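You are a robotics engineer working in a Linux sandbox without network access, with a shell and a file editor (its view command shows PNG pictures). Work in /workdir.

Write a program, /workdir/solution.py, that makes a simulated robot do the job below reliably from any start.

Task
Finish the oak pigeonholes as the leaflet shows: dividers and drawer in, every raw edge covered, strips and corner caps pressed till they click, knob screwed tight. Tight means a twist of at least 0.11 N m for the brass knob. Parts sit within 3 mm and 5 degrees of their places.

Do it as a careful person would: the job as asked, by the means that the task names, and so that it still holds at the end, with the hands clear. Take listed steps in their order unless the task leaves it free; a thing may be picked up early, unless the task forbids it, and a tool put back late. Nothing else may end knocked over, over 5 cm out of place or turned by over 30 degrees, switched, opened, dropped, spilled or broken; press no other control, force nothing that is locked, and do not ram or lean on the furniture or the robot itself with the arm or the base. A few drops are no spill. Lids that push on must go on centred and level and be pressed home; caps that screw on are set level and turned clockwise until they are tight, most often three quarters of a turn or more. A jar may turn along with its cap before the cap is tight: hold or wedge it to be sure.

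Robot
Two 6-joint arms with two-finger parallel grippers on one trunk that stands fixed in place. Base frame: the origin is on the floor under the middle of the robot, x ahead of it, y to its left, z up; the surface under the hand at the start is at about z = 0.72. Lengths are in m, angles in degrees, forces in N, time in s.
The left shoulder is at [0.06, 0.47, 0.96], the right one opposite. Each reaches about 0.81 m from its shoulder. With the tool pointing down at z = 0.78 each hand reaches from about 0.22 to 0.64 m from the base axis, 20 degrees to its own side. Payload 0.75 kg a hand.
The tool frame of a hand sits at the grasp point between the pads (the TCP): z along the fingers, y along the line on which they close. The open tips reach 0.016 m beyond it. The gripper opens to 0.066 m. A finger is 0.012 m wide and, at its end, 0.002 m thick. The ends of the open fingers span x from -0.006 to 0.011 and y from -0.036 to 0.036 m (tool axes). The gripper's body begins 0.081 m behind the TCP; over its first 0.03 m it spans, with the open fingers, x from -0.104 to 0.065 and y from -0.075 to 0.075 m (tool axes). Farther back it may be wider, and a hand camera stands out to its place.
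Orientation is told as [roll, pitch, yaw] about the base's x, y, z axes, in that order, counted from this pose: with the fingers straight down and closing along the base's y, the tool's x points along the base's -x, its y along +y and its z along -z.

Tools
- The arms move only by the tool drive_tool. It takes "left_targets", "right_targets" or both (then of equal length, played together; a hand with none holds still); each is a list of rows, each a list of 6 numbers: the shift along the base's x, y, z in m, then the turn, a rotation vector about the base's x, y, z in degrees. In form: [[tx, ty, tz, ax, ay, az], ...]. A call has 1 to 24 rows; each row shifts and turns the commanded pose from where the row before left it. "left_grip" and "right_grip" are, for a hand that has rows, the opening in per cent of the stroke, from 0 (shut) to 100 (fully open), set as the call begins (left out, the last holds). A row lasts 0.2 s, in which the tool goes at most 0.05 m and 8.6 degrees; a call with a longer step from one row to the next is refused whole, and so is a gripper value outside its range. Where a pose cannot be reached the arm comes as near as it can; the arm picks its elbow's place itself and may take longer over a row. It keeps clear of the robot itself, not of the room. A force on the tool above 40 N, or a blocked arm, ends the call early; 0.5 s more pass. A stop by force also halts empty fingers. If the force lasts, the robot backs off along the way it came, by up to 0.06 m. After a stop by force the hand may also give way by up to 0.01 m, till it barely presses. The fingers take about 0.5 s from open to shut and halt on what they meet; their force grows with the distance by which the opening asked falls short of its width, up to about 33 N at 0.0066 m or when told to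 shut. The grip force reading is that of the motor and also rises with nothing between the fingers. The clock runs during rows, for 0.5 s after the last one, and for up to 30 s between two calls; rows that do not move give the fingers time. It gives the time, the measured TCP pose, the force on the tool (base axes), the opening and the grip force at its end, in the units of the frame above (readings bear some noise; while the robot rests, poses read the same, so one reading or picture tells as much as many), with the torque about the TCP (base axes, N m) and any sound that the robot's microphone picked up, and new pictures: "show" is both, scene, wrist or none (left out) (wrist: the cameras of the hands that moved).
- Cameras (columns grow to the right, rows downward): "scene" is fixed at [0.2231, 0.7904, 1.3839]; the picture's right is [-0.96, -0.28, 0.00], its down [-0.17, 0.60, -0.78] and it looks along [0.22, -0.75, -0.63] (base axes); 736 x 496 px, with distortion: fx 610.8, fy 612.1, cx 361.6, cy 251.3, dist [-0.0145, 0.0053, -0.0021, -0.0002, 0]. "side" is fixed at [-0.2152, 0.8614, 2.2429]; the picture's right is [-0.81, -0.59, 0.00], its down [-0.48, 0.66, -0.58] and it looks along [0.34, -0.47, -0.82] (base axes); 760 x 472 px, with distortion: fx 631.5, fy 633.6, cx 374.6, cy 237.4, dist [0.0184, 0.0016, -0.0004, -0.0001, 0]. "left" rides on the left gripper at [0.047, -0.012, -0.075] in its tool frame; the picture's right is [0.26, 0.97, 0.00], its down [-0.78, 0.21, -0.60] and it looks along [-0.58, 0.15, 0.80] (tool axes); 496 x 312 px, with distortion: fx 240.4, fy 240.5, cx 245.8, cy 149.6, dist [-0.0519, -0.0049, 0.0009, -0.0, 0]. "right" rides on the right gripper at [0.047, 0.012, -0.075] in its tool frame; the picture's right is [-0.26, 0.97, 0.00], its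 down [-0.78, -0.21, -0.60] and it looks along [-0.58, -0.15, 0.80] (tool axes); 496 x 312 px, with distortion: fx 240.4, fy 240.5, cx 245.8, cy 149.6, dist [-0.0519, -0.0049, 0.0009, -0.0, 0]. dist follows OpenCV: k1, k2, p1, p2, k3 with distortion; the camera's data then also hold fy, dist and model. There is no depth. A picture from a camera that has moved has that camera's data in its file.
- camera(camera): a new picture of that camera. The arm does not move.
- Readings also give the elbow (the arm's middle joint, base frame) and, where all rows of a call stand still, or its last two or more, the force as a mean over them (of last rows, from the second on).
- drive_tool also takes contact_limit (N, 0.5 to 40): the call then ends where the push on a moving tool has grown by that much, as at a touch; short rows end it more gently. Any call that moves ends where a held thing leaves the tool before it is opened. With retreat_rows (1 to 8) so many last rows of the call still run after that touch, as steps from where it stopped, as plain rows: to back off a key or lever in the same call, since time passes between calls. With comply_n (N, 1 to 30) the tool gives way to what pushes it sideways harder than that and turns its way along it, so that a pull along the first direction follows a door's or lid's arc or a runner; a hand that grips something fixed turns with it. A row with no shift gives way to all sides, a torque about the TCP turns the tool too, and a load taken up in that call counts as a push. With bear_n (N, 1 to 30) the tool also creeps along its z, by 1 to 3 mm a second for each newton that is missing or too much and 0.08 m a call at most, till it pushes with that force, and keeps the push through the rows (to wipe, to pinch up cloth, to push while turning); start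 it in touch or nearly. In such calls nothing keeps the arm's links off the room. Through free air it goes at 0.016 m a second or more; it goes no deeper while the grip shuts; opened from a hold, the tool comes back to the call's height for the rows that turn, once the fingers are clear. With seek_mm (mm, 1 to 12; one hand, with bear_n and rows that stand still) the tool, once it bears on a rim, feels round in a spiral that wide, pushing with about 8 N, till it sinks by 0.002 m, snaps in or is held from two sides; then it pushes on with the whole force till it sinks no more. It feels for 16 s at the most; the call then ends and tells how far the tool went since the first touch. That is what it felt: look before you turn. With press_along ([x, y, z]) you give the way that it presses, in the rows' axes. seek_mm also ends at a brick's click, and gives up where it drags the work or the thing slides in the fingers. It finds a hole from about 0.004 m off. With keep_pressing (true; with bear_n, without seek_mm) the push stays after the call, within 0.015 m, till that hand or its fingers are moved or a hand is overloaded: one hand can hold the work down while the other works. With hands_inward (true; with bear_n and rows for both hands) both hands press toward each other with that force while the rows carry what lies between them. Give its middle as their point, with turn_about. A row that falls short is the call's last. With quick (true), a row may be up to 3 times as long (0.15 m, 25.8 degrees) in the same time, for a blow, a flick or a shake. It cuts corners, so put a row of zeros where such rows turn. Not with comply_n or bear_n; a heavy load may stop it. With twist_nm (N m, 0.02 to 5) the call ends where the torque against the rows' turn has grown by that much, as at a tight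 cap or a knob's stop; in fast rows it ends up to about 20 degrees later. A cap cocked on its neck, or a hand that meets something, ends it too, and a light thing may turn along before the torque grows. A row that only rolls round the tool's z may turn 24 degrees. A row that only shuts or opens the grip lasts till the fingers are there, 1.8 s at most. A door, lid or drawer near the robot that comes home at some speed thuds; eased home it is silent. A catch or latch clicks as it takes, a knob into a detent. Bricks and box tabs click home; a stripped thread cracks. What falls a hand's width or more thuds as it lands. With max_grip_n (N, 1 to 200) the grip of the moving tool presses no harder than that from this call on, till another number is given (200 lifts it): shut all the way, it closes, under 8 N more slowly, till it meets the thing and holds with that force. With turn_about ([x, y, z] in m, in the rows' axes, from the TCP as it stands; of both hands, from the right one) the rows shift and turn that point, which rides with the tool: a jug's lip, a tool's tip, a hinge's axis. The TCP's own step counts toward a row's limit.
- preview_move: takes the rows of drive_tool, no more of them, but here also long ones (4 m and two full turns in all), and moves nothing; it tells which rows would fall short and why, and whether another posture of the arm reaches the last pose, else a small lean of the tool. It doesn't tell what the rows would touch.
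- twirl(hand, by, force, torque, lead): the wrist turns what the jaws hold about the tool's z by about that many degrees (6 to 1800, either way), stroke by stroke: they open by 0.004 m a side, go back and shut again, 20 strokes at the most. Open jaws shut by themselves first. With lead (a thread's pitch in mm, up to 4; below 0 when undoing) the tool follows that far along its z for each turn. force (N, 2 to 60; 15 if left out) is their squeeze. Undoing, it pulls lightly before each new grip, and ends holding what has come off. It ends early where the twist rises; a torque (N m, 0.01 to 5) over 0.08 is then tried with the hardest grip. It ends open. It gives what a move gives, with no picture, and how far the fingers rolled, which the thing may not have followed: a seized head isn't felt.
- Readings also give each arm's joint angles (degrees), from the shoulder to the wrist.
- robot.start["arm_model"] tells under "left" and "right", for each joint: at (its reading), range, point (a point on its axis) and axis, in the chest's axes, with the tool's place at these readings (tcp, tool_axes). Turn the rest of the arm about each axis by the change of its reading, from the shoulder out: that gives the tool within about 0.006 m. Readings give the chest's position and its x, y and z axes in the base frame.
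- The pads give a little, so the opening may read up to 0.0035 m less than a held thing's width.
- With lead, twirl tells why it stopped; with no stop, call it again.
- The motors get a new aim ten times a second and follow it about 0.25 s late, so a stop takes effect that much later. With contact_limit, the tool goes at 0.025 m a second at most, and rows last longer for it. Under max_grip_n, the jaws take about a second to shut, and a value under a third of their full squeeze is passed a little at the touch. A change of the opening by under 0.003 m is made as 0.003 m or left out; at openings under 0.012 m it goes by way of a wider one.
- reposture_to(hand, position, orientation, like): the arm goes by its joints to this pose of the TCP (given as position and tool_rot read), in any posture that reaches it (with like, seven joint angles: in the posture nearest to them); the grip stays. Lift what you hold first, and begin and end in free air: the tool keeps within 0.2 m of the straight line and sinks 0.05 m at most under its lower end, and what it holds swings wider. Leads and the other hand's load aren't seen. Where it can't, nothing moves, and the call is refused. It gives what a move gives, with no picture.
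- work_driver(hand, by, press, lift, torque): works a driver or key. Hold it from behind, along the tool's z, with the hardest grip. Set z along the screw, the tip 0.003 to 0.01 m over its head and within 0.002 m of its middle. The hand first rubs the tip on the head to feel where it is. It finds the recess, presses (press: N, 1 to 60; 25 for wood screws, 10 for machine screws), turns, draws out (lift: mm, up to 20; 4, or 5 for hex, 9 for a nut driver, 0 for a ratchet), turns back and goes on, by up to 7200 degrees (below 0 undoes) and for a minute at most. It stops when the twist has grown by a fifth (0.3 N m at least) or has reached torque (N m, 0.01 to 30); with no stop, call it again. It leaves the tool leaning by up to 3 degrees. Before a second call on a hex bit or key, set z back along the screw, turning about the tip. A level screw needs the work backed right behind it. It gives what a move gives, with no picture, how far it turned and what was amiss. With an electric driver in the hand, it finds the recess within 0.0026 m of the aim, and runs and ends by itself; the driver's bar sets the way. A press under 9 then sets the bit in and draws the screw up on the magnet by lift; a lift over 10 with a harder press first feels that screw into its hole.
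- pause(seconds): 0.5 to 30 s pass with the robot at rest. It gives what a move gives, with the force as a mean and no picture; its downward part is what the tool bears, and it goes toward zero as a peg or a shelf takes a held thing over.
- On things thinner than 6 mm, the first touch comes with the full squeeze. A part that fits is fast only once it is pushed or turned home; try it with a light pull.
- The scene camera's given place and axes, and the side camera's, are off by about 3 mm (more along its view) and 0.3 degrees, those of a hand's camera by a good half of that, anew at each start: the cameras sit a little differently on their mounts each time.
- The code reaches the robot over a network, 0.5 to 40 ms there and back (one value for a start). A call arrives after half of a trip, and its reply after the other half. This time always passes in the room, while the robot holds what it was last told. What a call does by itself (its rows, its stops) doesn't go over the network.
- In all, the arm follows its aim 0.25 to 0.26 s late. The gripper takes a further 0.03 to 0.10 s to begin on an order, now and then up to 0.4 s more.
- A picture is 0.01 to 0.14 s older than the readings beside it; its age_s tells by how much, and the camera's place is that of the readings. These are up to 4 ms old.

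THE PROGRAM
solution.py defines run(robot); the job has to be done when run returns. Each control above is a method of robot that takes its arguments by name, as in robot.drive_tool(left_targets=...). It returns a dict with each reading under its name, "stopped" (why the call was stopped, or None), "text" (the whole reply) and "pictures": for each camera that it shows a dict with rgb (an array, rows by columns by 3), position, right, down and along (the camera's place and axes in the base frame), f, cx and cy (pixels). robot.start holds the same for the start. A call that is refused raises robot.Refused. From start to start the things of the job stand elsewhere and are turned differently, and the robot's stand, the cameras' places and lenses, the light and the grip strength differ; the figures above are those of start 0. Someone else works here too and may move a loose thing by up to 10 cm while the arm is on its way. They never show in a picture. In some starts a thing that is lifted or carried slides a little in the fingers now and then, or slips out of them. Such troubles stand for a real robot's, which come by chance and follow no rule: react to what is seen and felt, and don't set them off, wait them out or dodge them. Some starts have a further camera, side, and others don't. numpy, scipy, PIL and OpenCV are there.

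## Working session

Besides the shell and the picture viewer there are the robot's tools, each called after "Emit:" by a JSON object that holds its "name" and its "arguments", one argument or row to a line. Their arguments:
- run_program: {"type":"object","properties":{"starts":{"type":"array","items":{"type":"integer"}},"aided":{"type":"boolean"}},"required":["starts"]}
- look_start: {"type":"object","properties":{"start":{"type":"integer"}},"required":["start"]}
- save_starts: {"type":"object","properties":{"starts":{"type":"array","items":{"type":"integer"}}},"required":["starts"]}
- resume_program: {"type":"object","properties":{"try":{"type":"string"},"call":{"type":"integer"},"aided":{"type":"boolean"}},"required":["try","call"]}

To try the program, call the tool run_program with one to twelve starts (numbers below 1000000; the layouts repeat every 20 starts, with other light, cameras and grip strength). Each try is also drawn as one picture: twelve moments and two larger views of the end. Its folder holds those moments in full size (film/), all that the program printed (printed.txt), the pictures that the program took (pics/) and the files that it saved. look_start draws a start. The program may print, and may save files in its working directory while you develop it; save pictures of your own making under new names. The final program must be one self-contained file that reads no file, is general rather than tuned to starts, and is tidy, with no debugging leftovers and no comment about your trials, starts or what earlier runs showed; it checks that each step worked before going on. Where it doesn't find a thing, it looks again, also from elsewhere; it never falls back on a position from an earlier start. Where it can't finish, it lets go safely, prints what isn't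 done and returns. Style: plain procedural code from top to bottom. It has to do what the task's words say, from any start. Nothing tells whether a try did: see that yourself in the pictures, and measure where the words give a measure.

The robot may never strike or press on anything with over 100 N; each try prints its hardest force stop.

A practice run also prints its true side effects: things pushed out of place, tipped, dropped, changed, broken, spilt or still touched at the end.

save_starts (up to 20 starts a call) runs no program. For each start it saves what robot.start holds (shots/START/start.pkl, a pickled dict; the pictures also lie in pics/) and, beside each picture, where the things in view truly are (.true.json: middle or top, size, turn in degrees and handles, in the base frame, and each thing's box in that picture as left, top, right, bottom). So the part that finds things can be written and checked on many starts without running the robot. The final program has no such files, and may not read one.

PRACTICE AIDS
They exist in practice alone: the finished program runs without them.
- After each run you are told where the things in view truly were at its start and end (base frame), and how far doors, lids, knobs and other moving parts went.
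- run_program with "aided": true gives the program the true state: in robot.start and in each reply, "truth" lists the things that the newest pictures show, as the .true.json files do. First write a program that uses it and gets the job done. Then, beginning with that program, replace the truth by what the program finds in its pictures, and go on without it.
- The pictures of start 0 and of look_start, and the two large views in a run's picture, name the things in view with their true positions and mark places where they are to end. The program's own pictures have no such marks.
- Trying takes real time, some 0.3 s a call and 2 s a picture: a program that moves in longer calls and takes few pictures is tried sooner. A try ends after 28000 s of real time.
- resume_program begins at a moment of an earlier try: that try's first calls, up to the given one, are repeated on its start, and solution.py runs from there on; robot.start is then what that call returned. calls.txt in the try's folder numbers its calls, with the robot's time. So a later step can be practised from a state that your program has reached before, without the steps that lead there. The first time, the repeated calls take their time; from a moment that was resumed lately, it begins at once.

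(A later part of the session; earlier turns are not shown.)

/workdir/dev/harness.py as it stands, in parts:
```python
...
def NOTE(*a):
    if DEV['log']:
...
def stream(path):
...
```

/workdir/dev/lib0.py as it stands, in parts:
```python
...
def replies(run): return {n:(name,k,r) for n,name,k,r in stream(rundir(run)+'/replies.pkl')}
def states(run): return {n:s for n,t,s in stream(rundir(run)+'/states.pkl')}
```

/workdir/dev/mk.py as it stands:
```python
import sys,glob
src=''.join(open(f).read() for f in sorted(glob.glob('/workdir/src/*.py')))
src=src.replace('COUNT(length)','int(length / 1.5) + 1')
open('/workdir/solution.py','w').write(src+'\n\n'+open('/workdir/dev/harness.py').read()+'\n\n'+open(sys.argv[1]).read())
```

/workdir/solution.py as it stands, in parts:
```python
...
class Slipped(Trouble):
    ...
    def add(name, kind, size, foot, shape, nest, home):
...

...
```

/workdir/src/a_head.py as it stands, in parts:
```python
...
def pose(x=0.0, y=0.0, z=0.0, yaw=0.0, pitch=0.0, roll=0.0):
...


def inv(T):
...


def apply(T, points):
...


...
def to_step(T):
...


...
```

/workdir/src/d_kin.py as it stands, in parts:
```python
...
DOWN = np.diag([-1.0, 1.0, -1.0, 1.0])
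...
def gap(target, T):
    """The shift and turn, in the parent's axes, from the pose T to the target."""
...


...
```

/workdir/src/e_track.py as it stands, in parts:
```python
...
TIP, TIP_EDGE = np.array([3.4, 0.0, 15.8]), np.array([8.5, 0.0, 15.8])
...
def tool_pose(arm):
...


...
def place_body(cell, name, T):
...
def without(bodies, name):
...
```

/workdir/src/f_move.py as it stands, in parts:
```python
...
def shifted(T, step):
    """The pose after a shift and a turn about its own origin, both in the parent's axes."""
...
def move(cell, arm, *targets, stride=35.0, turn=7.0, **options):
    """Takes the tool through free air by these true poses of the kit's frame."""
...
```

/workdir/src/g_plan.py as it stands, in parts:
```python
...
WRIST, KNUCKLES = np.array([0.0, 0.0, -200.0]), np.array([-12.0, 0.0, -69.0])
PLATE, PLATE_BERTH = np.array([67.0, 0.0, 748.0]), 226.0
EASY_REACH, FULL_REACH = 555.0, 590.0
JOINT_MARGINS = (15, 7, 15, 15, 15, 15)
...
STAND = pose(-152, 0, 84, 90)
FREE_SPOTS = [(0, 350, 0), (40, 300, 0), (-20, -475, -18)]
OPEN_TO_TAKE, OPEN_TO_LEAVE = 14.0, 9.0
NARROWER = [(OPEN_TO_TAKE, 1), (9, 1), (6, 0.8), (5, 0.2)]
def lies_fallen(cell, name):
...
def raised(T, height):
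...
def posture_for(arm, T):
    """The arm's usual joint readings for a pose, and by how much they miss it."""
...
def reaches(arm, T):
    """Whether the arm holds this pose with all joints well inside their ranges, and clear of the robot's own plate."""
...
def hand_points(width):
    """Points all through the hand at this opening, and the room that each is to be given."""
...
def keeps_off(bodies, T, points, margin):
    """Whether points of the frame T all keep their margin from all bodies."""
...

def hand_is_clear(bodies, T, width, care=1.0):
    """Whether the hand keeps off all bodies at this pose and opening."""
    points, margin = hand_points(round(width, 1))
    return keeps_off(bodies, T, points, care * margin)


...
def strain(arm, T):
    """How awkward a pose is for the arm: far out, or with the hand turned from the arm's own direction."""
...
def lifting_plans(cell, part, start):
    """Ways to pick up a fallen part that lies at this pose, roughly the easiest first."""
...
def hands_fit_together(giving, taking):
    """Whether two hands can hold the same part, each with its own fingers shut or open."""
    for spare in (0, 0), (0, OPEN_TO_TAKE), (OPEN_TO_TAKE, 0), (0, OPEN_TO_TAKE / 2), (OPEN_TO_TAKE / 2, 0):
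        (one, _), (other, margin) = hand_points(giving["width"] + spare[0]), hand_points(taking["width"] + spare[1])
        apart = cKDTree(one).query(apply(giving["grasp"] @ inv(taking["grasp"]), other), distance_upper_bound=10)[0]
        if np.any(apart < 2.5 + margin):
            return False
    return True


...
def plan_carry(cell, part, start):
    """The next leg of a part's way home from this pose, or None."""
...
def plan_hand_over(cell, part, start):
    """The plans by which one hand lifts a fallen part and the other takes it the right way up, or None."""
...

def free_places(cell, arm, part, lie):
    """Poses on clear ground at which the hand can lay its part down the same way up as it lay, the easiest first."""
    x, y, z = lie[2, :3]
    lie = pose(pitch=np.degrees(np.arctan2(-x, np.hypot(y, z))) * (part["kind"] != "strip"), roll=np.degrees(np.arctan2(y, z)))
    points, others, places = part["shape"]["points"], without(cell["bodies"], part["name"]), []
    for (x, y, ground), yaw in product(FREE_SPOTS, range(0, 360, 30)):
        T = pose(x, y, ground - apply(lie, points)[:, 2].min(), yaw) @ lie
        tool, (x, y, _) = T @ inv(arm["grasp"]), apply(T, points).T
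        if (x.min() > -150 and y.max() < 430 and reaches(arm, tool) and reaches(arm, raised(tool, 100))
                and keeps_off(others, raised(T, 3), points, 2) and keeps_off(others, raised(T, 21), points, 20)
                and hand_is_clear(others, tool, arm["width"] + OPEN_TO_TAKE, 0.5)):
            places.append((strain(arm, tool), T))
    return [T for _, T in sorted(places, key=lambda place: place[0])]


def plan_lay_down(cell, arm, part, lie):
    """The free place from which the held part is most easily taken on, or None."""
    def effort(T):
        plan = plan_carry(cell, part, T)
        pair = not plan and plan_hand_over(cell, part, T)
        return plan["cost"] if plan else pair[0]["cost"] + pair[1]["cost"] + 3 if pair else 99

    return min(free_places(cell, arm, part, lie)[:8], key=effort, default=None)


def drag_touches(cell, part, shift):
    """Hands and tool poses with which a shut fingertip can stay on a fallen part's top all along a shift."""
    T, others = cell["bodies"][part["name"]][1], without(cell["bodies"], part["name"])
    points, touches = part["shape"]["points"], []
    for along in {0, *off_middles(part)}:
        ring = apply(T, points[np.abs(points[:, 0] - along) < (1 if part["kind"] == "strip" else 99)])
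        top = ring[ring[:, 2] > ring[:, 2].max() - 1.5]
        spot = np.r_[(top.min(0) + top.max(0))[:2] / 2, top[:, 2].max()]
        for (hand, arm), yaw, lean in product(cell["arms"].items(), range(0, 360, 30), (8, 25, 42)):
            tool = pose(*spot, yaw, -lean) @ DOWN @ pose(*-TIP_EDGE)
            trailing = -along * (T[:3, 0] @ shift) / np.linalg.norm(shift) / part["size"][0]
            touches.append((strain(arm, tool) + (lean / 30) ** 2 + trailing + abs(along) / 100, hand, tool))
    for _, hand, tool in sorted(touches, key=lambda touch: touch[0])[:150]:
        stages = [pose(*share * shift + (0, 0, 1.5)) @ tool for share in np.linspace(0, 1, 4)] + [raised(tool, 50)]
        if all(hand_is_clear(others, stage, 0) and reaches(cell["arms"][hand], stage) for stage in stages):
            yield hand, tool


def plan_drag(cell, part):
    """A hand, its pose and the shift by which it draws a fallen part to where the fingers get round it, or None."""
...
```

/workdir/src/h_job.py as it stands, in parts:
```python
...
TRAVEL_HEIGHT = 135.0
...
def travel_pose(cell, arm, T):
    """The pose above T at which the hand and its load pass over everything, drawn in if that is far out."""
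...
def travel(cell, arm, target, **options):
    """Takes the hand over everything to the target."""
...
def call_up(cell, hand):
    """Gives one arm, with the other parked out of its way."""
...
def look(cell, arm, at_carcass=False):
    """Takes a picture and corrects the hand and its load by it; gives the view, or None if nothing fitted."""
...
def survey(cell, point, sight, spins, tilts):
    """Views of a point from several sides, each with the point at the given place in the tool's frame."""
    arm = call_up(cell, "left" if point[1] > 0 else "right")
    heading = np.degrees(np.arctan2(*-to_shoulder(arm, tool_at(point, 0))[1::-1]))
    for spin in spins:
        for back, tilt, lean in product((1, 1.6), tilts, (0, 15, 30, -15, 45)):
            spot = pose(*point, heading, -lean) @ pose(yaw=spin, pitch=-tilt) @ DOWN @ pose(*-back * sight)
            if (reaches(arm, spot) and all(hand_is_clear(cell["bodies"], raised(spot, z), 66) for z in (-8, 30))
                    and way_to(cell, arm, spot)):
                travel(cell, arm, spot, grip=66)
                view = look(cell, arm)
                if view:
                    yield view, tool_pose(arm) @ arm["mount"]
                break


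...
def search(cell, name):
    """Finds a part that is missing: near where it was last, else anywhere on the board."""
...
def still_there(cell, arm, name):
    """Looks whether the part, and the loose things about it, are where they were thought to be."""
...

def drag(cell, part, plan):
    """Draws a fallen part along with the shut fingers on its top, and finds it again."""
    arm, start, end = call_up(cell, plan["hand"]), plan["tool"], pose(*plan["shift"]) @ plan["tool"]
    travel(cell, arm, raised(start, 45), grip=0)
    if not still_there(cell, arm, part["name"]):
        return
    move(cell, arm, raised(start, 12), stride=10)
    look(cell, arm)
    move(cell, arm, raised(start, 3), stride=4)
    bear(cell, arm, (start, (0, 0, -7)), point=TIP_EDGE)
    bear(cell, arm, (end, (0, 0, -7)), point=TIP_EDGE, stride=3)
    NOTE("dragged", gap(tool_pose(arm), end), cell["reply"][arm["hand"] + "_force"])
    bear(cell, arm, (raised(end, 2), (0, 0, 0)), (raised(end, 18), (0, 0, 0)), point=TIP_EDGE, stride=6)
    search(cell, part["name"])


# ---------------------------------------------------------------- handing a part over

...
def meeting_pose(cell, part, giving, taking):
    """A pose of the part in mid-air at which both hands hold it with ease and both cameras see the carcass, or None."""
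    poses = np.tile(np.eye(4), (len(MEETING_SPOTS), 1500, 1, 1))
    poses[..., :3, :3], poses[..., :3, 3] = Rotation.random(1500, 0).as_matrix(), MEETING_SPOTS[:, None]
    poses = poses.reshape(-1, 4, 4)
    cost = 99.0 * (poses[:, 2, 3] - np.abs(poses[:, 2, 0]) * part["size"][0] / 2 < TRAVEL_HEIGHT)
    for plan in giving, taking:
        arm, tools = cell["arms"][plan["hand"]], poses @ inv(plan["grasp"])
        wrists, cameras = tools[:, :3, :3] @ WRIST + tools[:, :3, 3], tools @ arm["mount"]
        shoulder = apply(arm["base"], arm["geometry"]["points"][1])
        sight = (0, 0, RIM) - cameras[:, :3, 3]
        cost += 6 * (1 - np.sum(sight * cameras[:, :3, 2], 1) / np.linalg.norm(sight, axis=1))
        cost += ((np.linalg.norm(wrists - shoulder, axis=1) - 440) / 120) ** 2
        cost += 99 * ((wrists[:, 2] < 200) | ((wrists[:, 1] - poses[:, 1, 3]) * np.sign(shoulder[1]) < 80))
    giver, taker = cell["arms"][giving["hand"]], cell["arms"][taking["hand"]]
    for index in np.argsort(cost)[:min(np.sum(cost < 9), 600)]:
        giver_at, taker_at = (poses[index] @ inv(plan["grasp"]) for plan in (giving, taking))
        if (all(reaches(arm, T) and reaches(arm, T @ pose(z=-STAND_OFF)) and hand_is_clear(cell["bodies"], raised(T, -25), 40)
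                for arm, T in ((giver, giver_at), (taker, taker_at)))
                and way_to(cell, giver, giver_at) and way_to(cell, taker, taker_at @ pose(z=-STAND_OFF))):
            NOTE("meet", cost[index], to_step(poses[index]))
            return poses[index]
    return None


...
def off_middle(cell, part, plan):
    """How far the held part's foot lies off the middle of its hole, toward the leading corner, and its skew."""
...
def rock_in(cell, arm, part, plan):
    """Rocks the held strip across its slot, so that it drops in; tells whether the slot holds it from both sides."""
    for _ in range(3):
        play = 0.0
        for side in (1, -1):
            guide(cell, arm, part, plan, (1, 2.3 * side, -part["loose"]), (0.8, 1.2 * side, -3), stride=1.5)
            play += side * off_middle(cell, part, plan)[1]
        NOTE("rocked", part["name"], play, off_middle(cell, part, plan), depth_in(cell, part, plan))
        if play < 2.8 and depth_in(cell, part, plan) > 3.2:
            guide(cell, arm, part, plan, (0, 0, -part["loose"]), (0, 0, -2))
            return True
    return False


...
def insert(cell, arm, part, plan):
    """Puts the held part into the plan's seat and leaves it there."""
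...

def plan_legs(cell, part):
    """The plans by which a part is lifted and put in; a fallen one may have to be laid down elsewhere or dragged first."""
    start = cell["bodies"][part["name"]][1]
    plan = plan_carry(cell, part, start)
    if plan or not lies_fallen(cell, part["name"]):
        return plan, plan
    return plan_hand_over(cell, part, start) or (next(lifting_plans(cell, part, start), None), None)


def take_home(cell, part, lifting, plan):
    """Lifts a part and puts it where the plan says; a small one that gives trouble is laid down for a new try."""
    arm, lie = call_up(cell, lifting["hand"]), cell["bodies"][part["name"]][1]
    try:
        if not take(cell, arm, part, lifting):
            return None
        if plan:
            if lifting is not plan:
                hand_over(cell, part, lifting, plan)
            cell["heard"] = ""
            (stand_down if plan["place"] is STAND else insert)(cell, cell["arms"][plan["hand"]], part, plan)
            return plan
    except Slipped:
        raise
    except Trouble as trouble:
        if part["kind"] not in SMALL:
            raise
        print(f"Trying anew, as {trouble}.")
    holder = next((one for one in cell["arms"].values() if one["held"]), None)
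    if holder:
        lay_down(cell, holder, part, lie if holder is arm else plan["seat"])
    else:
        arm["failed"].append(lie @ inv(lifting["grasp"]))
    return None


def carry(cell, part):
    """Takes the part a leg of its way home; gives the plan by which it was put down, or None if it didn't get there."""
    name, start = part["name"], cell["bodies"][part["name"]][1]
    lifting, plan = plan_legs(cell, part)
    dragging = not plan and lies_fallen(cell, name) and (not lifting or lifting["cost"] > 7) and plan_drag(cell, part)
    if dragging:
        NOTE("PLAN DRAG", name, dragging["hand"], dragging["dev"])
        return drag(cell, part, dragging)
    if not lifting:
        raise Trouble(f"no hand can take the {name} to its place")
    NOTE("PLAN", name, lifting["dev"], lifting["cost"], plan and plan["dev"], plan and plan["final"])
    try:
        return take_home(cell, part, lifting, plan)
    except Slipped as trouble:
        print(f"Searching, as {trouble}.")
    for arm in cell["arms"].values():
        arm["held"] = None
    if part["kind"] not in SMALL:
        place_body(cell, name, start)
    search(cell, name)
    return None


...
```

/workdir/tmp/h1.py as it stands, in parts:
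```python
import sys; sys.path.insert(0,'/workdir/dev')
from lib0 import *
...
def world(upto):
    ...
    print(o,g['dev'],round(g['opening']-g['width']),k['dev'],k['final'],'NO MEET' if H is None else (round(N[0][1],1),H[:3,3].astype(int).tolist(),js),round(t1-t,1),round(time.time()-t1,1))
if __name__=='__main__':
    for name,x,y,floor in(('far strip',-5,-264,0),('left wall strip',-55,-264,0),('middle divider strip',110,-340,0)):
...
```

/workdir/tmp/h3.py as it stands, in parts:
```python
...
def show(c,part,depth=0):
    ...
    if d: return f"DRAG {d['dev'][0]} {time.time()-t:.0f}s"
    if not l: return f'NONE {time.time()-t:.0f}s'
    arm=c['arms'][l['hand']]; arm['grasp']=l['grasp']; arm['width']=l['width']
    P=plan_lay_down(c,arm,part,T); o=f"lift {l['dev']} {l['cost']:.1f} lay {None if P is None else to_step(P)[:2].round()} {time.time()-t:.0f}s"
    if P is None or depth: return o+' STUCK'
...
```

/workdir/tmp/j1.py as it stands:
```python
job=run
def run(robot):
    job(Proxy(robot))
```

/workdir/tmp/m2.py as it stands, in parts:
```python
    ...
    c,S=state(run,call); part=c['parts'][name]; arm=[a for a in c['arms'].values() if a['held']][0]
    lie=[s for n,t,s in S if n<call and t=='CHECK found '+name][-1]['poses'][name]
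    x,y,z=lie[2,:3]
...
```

View /workdir/tmp/m.png

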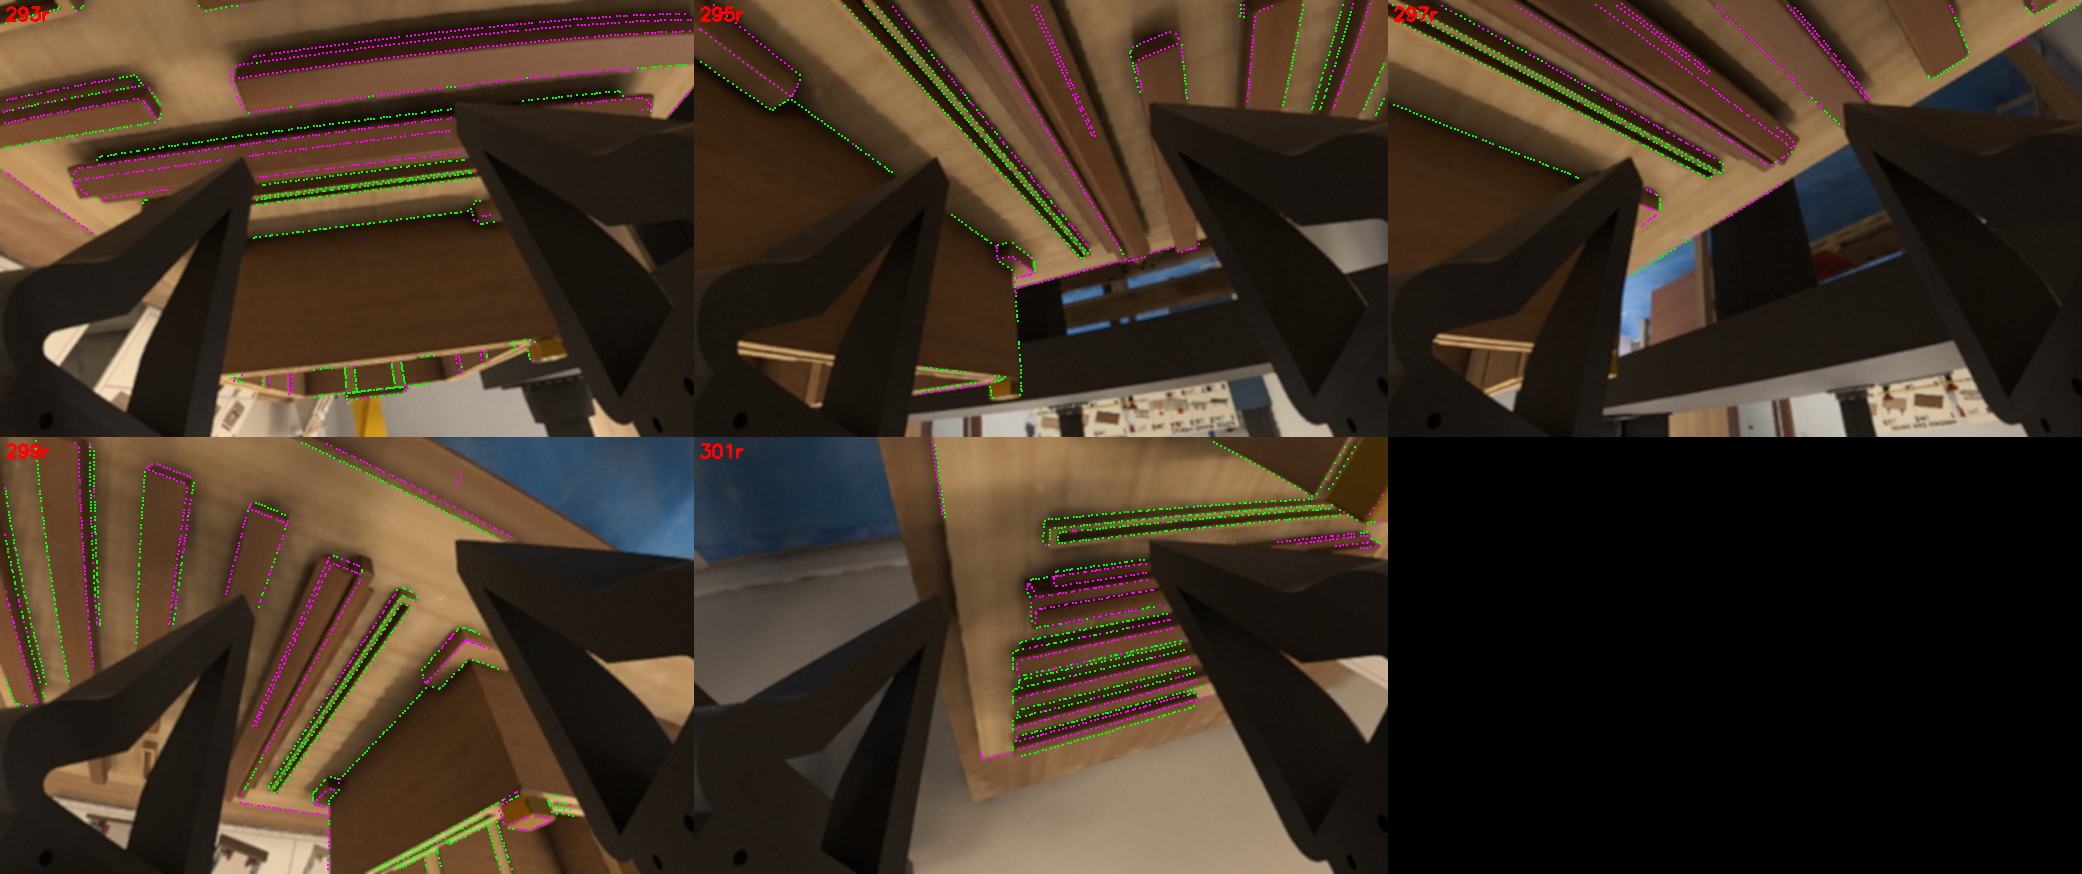

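```bash
cd /workdir; python3 - <<'E'
import re
g=open('src/g_plan.py').read(); h=open('src/h_job.py').read()
def rep(s,a,b):
    assert s.count(a)==1,(s.count(a),a); return s.replace(a,b)
g=rep(g,'FREE_SPOTS = [(0, 350, 0), (40, 300, 0), (-20, -475, -18)]','FREE_SPOTS = [(0, 350, 0), (40, 300, 0), (-30, 485, -18), (-30, -480, -18), (15, -480, -18)]')
g=rep(g,'''def hand_is_clear(bodies, T, width, care=1.0):
    """Whether the hand keeps off all bodies at this pose and opening."""
    points, margin = hand_points(round(width, 1))
    return keeps_off(bodies, T, points, care * margin)''','''def hand_is_clear(bodies, T, width, care=1.0, berth=0.0):
    """Whether the hand keeps off all bodies at this pose and opening."""
    points, margin = hand_points(round(width, 1))
    return keeps_off(bodies, T, points, care * margin + berth)''')
g=rep(g,'''    for spare in (0, 0), (0, OPEN_TO_TAKE), (OPEN_TO_TAKE, 0)''','''    if np.linalg.norm(apply(giving["grasp"] @ inv(taking["grasp"]), WRIST) - WRIST) < WRISTS_APART + 30:
        return False
    for spare in (0, 0), (0, OPEN_TO_TAKE), (OPEN_TO_TAKE, 0)''')
g=rep(g,'EASY_REACH, FULL_REACH = 555.0, 590.0','EASY_REACH, FULL_REACH, WRISTS_APART = 555.0, 590.0, 170.0')
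a=g.index('def free_places'); b=g.index('def plan_lay_down')
g=g[:a]+'''def free_places(cell, arm, part, lie):
    """Poses on clear ground at which the hand can lay its part down, the easiest first.

    A cap or the knob is laid the same way up as it lay, a strip with the hand upright.
    """
    x, y, z = arm["grasp"][2, :3] * (0, -1, -1) if part["kind"] == "strip" else lie[2, :3]
    lie = pose(pitch=np.degrees(np.arctan2(-x, np.hypot(y, z))), roll=np.degrees(np.arctan2(y, z)))
    points, others, places = part["shape"]["points"], without(cell["bodies"], part["name"]), []
    for (x, y, ground), yaw in product(FREE_SPOTS, range(0, 360, 30)):
        T = pose(x, y, ground - apply(lie, points)[:, 2].min(), yaw) @ lie
        tool, (x, y, _) = T @ inv(arm["grasp"]), apply(T, points).T
        if (x.min() > -150 and np.abs(y).max() < 510 and reaches(arm, tool) and reaches(arm, raised(tool, 100))
                and keeps_off(others, raised(T, 3), points, 2) and keeps_off(others, raised(T, 21), points, 20)
                and hand_is_clear(others, tool, arm["width"] + OPEN_TO_LEAVE, 0.5)):
            places.append((strain(arm, tool), T))
    return [T for _, T in sorted(places, key=lambda place: place[0])]


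'''+g[b:]
a=g.index('def drag_touches')
g=g[:a]+'''def pushing_poses(cell, part, way, distance):
    """Hands and tool poses just behind a fallen part, from which the shut fingertips can push it this far along a way."""
    points, others = apply(cell["bodies"][part["name"]][1], part["shape"]["points"]), without(cell["bodies"], part["name"])
    rear = points[points @ way < (points @ way).min() + 3]
    spot = (rear.min(0) + rear.max(0)) / 2 - RUN_UP * way
    spot[2] = max(spot[2] - 4, points[:, 2].min() + 3)
    heading, touches = np.degrees(np.arctan2(way[1], way[0])), []
    for (hand, arm), turn, lean, spin in product(cell["arms"].items(), range(0, 360, 45), (0, 15, 30, 42), (90, -90, 0, 180)):
        tool = pose(*spot, heading + turn, -lean) @ pose(yaw=spin - turn) @ DOWN @ pose(*-TIP)
        touches.append((strain(arm, tool) + (lean / 30) ** 2 + (spin % 180 == 0), hand, tool))
    for _, hand, tool in sorted(touches, key=lambda touch: touch[0])[:150]:
        stages = [pose(*run * way) @ tool for run in np.linspace(0, distance + RUN_UP, 6)]
        stages += [raised(stages[0], 50), raised(stages[-1], 50)]
        if (hand_is_clear(cell["bodies"], tool, 0, 0.5)
                and all(hand_is_clear(others, stage, 0) and reaches(cell["arms"][hand], stage) for stage in stages)):
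            yield hand, tool


def plan_push(cell, part):
    """A hand, its pose and the shift by which it pushes a fallen part to where the fingers get round it, or None."""
    T, shape, strip = cell["bodies"][part["name"]][1], part["shape"], part["kind"] == "strip"
    core = apply(T, shape["points"] - 1.6 * shape["faces"].sum(1))[::3]
    headings = np.degrees(np.arctan2(T[1, 0], T[0, 0])) + np.array([0, 180]) if strip else range(0, 360, 30)
    for distance, heading in product((35, 55, 85), sorted(headings, key=lambda heading: np.cos(np.radians(heading)))):
        way = pose(yaw=heading)[:3, 0]
        swept = (core + np.linspace(0, distance, 12)[:, None, None] * way).reshape(-1, 3)
        if T[0, 3] + distance * way[0] < -140 or not keeps_off(without(cell["bodies"], part["name"]), pose(), swept, 0.01):
            continue
        touch = next(pushing_poses(cell, part, way, distance), None)
        liftings = islice(lifting_plans(cell, part, pose(*distance * way) @ T), 6)
        if touch and any(plan["cost"] < 7 and plan["opening"] > plan["width"] + 8 for plan in liftings):
            return {"hand": touch[0], "tool": touch[1], "shift": (distance + RUN_UP) * way, "dev": ((distance * way).round(), apply(touch[1], TIP).round(), touch[1][:3, 2], touch[1][:3, 0])}
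    return None
'''
g=rep(g,'OPEN_TO_TAKE, OPEN_TO_LEAVE = 14.0, 9.0','OPEN_TO_TAKE, OPEN_TO_LEAVE, RUN_UP = 14.0, 9.0, 13.0')
h=rep(h,'all(hand_is_clear(cell["bodies"], raised(spot, z), 66) for z in (-8, 30))','all(hand_is_clear(cell["bodies"], raised(spot, z), 66, berth=9) for z in (0, 25, 50))')
a=h.index('def drag(cell'); b=h.index('# ---------------------------------------------------------------- handing a part over')
h=h[:a]+'''def push(cell, part, plan):
    """Pushes a fallen part along with the shut fingertips, and finds it again."""
    arm, start, end = call_up(cell, plan["hand"]), plan["tool"], pose(*plan["shift"]) @ plan["tool"]
    travel(cell, arm, raised(start, 50), grip=0)
    if not still_there(cell, arm, part["name"]):
        return
    move(cell, arm, raised(start, 20), stride=10)
    look(cell, arm)
    move(cell, arm, start, stride=5)
    move(cell, arm, end, stride=4)
    NOTE("pushed", gap(tool_pose(arm), end), cell["reply"][arm["hand"] + "_force"])
    move(cell, arm, raised(shifted(end, np.r_[-4 * plan["shift"] / np.linalg.norm(plan["shift"]), 0, 0, 0]), 30), stride=6)
    search(cell, part["name"])


'''+h[b:]
h=rep(h,'''    cost = 99.0 * (poses[:, 2, 3] - np.abs(poses[:, 2, 0]) * part["size"][0] / 2 < TRAVEL_HEIGHT)
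''','''    cost, apart = 99.0 * (poses[:, 2, 3] - np.abs(poses[:, 2, 0]) * part["size"][0] / 2 < TRAVEL_HEIGHT), 0
''')
h=rep(h,'''        cost += 99 * ((wrists[:, 2] < 200) | ((wrists[:, 1] - poses[:, 1, 3]) * np.sign(shoulder[1]) < 80))
''','''        cost += 99 * (wrists[:, 2] < 200)
        apart += wrists[:, 1] * np.sign(shoulder[1])
    cost += 99 * (apart < WRISTS_APART)
''')
h=rep(h,'''        if play < 2.8 and depth_in''','''        if abs(off_middle(cell, part, plan)[1]) > 4.5:
            break
        if play < 2.8 and depth_in''')
h=rep(h,'''    dragging = not plan and lies_fallen(cell, name) and (not lifting or lifting["cost"] > 7) and plan_drag(cell, part)
    if dragging:
        NOTE("PLAN DRAG", name, dragging["hand"], dragging["dev"])
        return drag(cell, part, dragging)''','''    pushing = lies_fallen(cell, name) and (not lifting or lifting["cost"] > 7 and lifting is not plan) and plan_push(cell, part)
    if pushing:
        NOTE("PLAN PUSH", name, pushing["hand"], pushing["dev"])
        return push(cell, part, pushing)''')
h=h.replace('laid down elsewhere or dragged first','laid down elsewhere or pushed first')
open('src/g_plan.py','w').write(g); open('src/h_job.py','w').write(h)
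E
cat > tmp/m3.py <<'E'
import sys; sys.path.insert(0,'/workdir/dev'); sys.path.insert(0,'/workdir/tmp')
from lib0 import *
import lib0
from h1 import world
from multiprocessing import Pool
lib0.NOTE=lambda *a:0
def meet(c,part,l,p,T):
    a=c['arms'][l['hand']]; keep=dict(a); a['held']=part['name']; a['grasp']=l['grasp']; P=travel_pose(c,a,T@inv(l['grasp'])); a['joints']=posture_for(a,P)[0]
    H=meeting_pose(c,part,l,p); a.update(keep); return 'NO MEET' if H is None else 'meet'
def show(c,part,depth=0):
    T=c['bodies'][part['name']][1]; t=time.time(); l,p=plan_legs(c,part)
    d=(not l or l['cost']>7 and l is not p) and plan_push(c,part)
    if d:
        o=f"[{l and round(l['cost'],1)}] PUSH {d['dev'][0]} z{d['dev'][2]} {time.time()-t:.0f}s"
        if depth>1: return o+' STUCK'
        place_body(c,part['name'],pose(*d['dev'][0])@T); return o+' -> '+show(c,part,depth+1)
    if p: return f"{'direct' if l is p else meet(c,part,l,p,T)} {l['dev']} {l['cost']:.1f} +{l['opening']-l['width']:.0f} {p['dev'] if l is not p else ''} {time.time()-t:.0f}s"
    if not l: return f'NONE {time.time()-t:.0f}s'
    arm=c['arms'][l['hand']]; arm['grasp']=l['grasp']; arm['width']=l['width']
    P=plan_lay_down(c,arm,part,T); o=f"lift {l['dev']} {l['cost']:.1f} lay {None if P is None else to_step(P)[:2].round()} {time.time()-t:.0f}s"
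    if P is None or depth>1: return o+' STUCK'
    place_body(c,part['name'],P); return o+' -> '+show(c,part,depth+1)
def one(a):
    run,n,name,T=a; c=world(name); c['checked']=set(); part=c['parts'][name]; place_body(c,name,T); c['loose'].add(name)
    return f"{run[4:]}:{n} {name[:12]} {T[:3,3].round()} {Rotation.from_matrix(T[:3,:3]).as_euler('ZYX',degrees=True).round()} "+show(c,part)
if __name__=='__main__':
    A=[]
    for d in sorted(sum((glob.glob(f'/workdir/runs/{p}*') for p in sys.argv[2:]),[])):
        seen=set()
        for n,t,s in stream(d+'/states.pkl'):
            if t.startswith('CHECK found ') and sys.argv[1] in t and t not in seen:
                seen.add(t); A.append((d.split('/')[-1],n,t[12:],s['poses'][t[12:]]))
    with Pool(2) as P:
        for l in P.imap(one,A): print(l.replace("'",'').replace('  ',' '),flush=True)
E
time OMP_NUM_THREADS=1 python3 tmp/m3.py strip 040
```

```text
start66:97 far strip [ -19. -264.  12.] [180. -0. 48.] [None] PUSH [-35.  0.  0.] z[ 0. 0. -1.] 11s -> meet (right, 135, 0, 115, 5.5) 3.9 +14 (left, 6.4, 0, 15, -11, 180) 7s
start66:181 right wall s [ -53. -376.  7.] [ 0. -0. -93.] meet (right, 90, 0, -36, -2.6) 4.6 +5 (left, 6.4, 180, 15, 0, 180) 5s
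start67:45 left wall st [ -53. -256.  8.] [-180.  0.  93.] meet (right, 90, 0, -36, -2.6) 2.4 +14 (left, 6.4, 180, 0, 0, 180) 3s
start67:190 near strip [ -5. -205.  16.] [0. 0. 0.] direct (right, 6.4, 0, 0, 0, 0) 0.1 +14 0s
start68:44 left upright [ -55. -306.  12.] [-2. 0. 39.] [7.4] PUSH [-35.  1.  0.] z[ 0. 0. -1.] 7s -> meet (right, 270, 0, -74, -4) 5.2 +14 (left, 6.4, 180, 15, 0, 180) 6s
start68:171 right wall s [ -61. -446. -10.] [ -4. -0. -92.] meet (right, 90, 0, 36, 2) 1.4 +14 (left, 6.4, 180, 15, 0, 180) 4s
start69:83 near strip [ -5. -222.  11.] [-180.  0. -52.] [8.0] PUSH [-35. -0. -0.] z[ 0.18 0.18 -0.97] 9s -> meet (right, 225, 0, 115, 5.5) 6.2 +5 (left, 6.4, 0, 15, -11, 180) 6s
start69:263 right uprigh [ -55. -343.  11.] [180. -0. 44.] meet (right, 135, 0, -36, -2.6) 6.9 +14 (left, 6.4, 180, 40, -15, 180) 5s
start70:44 far strip [ -7. -232.  12.] [-0. -0. 36.] [8.8] PUSH [-35.  0.  0.] z[ 0.18 0.18 -0.97] 5s -> meet (right, 330, 0, -115, 5.5) 3.9 +14 (left, 6.4, 180, 15, -11, 0) 5s
start70:151 left divider [ 111. -298.  -0.] [-176.  -0. 179.] meet (right, 0, 0, -20, -4) 2.3 +14 (left, 6.4, 0, 10, -3, 180) 2s
start71:37 middle divid [ 313. -184.  -3.] [-98. -1. 14.] NONE 9s
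start71:72 right divide [ 113. -253.  6.] [-179.  0.  91.] meet (right, 90, 0, -20, 0) 1.8 +14 (left, 6.4, 180, 20, 0, 0) 3s
start72:44 left wall st [ -54. -308.  5.] [ 0.  0. 141.] meet (right, 180, 0, 36, -4) 5.0 +9 (left, 6.4, 180, 0, 0, 180) 10s
start72:144 far strip [ -9. -268.  -0.] [ -0.  0. 177.] [None] PUSH [-35.  0.  0.] z[ 0.18 -0.18 -0.97] 5s -> meet (right, 180, -15, -115, 2) 3.4 +14 (left, 6.4, 0, 5, 0, 180) 4s
start73:123 right wall s [ -53. -370.  8.] [180.  0. 90.] [None] PUSH [-35.  0.  0.] z[ 0.  0.5 -0.87] 7s -> meet (right, 90, 0, 74, 5.5) 1.5 +14 (left, 6.4, 180, 15, 0, 180) 4s
start73:295 near strip [ -8. -196.  8.] [-1. -0. 95.] meet (right, 270, 0, 36, -2.6) 2.4 +14 (left, 6.4, 0, 5, 0, 180) 3s
start74:43 right uprigh [ -56. -330.  8.] [ -0.  0. -86.] meet (right, 90, 0, 36, 0) 1.8 +14 (left, 6.4, 0, 40, -15, 0) 2s
start75:38 left divider [ 108. -297.  -0.] [177. -0. 178.] meet (right, 0, 0, -20, -4) 2.3 +14 (left, 6.4, 0, 10, -3, 180) 2s
start75:269 near strip [ -5. -227.  11.] [-179.  0. -60.] [7.1] PUSH [85. 2. 0.] z[-0.01 0.26 -0.97] 10s -> [7.1] PUSH [35. 1. 0.] z[ 0.18 0.19 -0.97] 5s -> [7.1] PUSH [35. 1. 0.] z[ 0. 0. -1.] 5s STUCK
start76:39 middle divid [ 106. -328.  6.] [ -0.  0. -89.] meet (right, 90, 0, 20, -4) 2.3 +14 (left, 6.4, 0, 20, 0, 180) 2s
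start76:202 far strip [ -4. -228.  14.] [178. -1. -39.] [7.3] PUSH [-35.  1.  0.] z[ 0.19 0.18 -0.97] 6s -> meet (right, 225, -15, 115, 5.5) 4.3 +14 (left, 6.4, 180, 5, 0, 0) 5s
start77:47 left wall st [ -58. -262.  -0.] [ -0. -0. 179.] meet (right, 180, 0, 36, -4) 2.7 +14 (left, 6.4, 180, 0, 0, 180) 4s
start77:336 right divide [ 107. -254.  6.] [179.  0. 88.] meet (right, 90, 0, -20, -2.6) 2.1 +14 (left, 6.4, 180, 20, 0, 0) 2s
real	1m22.502s
user	2m42.018s
sys	0m0.276s
```

```bash
cd /workdir; python3 - <<'E'
g=open('src/g_plan.py').read(); h=open('src/h_job.py').read()
def rep(s,a,b):
    assert s.count(a)==1,(s.count(a),a); return s.replace(a,b)
a=h.index('def plan_legs'); b=h.index('def take_home')
h=h[:a]+h[b:]
g=rep(g,'def free_places','''def plan_legs(cell, part, start):
    """The plans by which a part is lifted from a pose and put in; a fallen one may have to be laid down elsewhere first."""
    plan = plan_carry(cell, part, start)
    if plan or not lies_fallen(cell, part["name"]):
        return plan, plan
    return plan_hand_over(cell, part, start) or (next(lifting_plans(cell, part, start), None), None)


def is_handy(lifting, plan):
    """Whether these plans for a fallen part are easy enough not to push it elsewhere first."""
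    return bool(lifting) and (lifting is plan or lifting["cost"] < 7)


def free_places''')
g=rep(g,'''    def effort(T):
        plan = plan_carry(cell, part, T)
        pair = not plan and plan_hand_over(cell, part, T)
        return plan["cost"] if plan else pair[0]["cost"] + pair[1]["cost"] + 3 if pair else 99

    return min(free_places(cell, arm, part, lie)[:8], key=effort, default=None)''','''    def effort(T):
        lifting, plan = plan_legs(cell, part, T)
        return 99 if not plan else plan["cost"] + (lifting is not plan) * (lifting["cost"] + 3)

    return min(free_places(cell, arm, part, lie)[:8], key=effort, default=None)''')
g=rep(g,'''        touch = next(pushing_poses(cell, part, way, distance), None)
        liftings = islice(lifting_plans(cell, part, pose(*distance * way) @ T), 6)
        if touch and any(plan["cost"] < 7 and plan["opening"] > plan["width"] + 8 for plan in liftings):
''','''        touch, after = next(pushing_poses(cell, part, way, distance), None), pose(*distance * way) @ T
        if touch and is_handy(next(lifting_plans(cell, part, after), None), None) and is_handy(*plan_legs(cell, part, after)):
''')
h=rep(h,'plan_legs(cell, part)\n','plan_legs(cell, part, start)\n')
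h=rep(h,'(not lifting or lifting["cost"] > 7 and lifting is not plan) and plan_push','not is_handy(lifting, plan) and plan_push')
open('src/g_plan.py','w').write(g); open('src/h_job.py','w').write(h)
E
sed -i 's/plan_legs(c,part)/plan_legs(c,part,T)/; s/d=(not l or l\[.cost.\]>7 and l is not p) and/d=not is_handy(l,p) and/' tmp/m3.py; grep -n "cell\[\"loose\"\]" src/*.py | cut -c1-150; time OMP_NUM_THREADS=1 python3 tmp/m3.py '' 040_start7[357] 040_start69
```

```text
src/g_plan.py:18:    return name in cell["loose"] and cell["parts"][name]["kind"] in SMALL
src/g_plan.py:117:    leans = range(0, 60 if part["kind"] in ("cap", "knob") and part["name"] in cell["loose"] else 45, 5)
src/h_job.py:69:    known = [name for name in cell["bodies"] if name not in cell["loose"] | held]
src/h_job.py:86:    return fitted > (0.45 if name in cell["loose"] else 0.25) * shown
src/h_job.py:157:    cell["loose"].add(name)
src/h_job.py:173:            cell["loose"].discard(name)
src/h_job.py:209:    for other in [name] + sorted(cell["loose"] - cell["checked"] - {name}):
src/h_job.py:213:            gone = see_part(cell, arm, view, other, ASTRAY if other in cell["loose"] else IN_NEST) is False
src/h_job.py:232:    cell["loose"].discard(name)
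src/h_job.py:526:    cell["loose"].add(part["name"])
src/h_job.py:632:        cell["loose"].discard(name)
start69:38 knob [-102. 175.  2.] [-150.  1. -170.] meet (left, 105, -15, 0, 2) 1.0 +14 (right, 9, 0, 5, 0, 45) 3s
start69:43 drawer [-51. 230. 92.] [-174.  0.  0.] direct (left, 28, 0, 15, 0, 0) 1.7 +14 0s
start69:83 near strip [ -5. -222.  11.] [-180.  0. -52.] [8.0] PUSH [-35. -0. -0.] z[ 0.18 0.18 -0.97] 12s -> meet (right, 225, 0, 115, 5.5) 6.2 +5 (left, 6.4, 0, 15, -11, 180) 6s
start69:263 right uprigh [ -55. -343.  11.] [180. -0. 44.] meet (right, 135, 0, -36, -2.6) 6.9 +14 (left, 6.4, 180, 40, -15, 180) 4s
start73:38 knob [-69. 171. 14.] [-16. 68. 26.] lift (left, 330, -30, 0, 2) 2.0 lay [ 0. 350.] 4s -> direct (left, 9, 0, 30, 0, 315) 1.0 +14 0s
start73:123 right wall s [ -53. -370.  8.] [180.  0. 90.] [None] PUSH [-35.  0.  0.] z[ 0.  0.5 -0.87] 11s -> meet (right, 90, 0, 74, 5.5) 1.5 +14 (left, 6.4, 180, 15, 0, 180) 4s
start73:295 near strip [ -8. -196.  8.] [-1. -0. 95.] meet (right, 270, 0, 36, -2.6) 2.4 +14 (left, 6.4, 0, 5, 0, 180) 3s
start75:38 left divider [ 108. -297.  -0.] [177. -0. 178.] meet (right, 0, 0, -20, -4) 2.3 +14 (left, 6.4, 0, 10, -3, 180) 2s
start75:196 near left ca [-140. 240.  -0.] [-160.  2. -178.] meet (left, 90, 0, 0, 2) 0.7 +14 (right, 7.7, 180, 0, 0, 270) 2s
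start75:269 near strip [ -5. -227.  11.] [-179.  0. -60.] [7.1] PUSH [-85. -2. -0.] z[ 0.18 0.19 -0.97] 12s -> meet (right, 270, 30, 115, 5.5) 6.4 +5 (left, 6.4, 180, 10, -11, 0) 4s
start77:47 left wall st [ -58. -262.  -0.] [ -0. -0. 179.] meet (right, 180, 0, 36, -4) 2.7 +14 (left, 6.4, 180, 0, 0, 180) 4s
start77:146 near right c [-63. 373.  8.] [-4. 86. 89.] lift (left, 0, 0, 0, 5.5) 0.3 lay [-30. 485.] 17s -> meet (left, 180, 42, 0, 3.8) 5.0 +5 (right, 7.7, 270, 0, 0, 180) 2s
start77:336 right divide [ 107. -254.  6.] [179.  0. 88.] meet (right, 90, 0, -20, -2.6) 2.1 +14 (left, 6.4, 180, 20, 0, 0) 3s
real	0m48.875s
user	1m31.933s
sys	0m0.158s
```

```bash
cd /workdir; python3 dev/mk.py tmp/j1.py && python3 -c "import ast;ast.parse(open('solution.py').read())"
```

```text
(no output)
```

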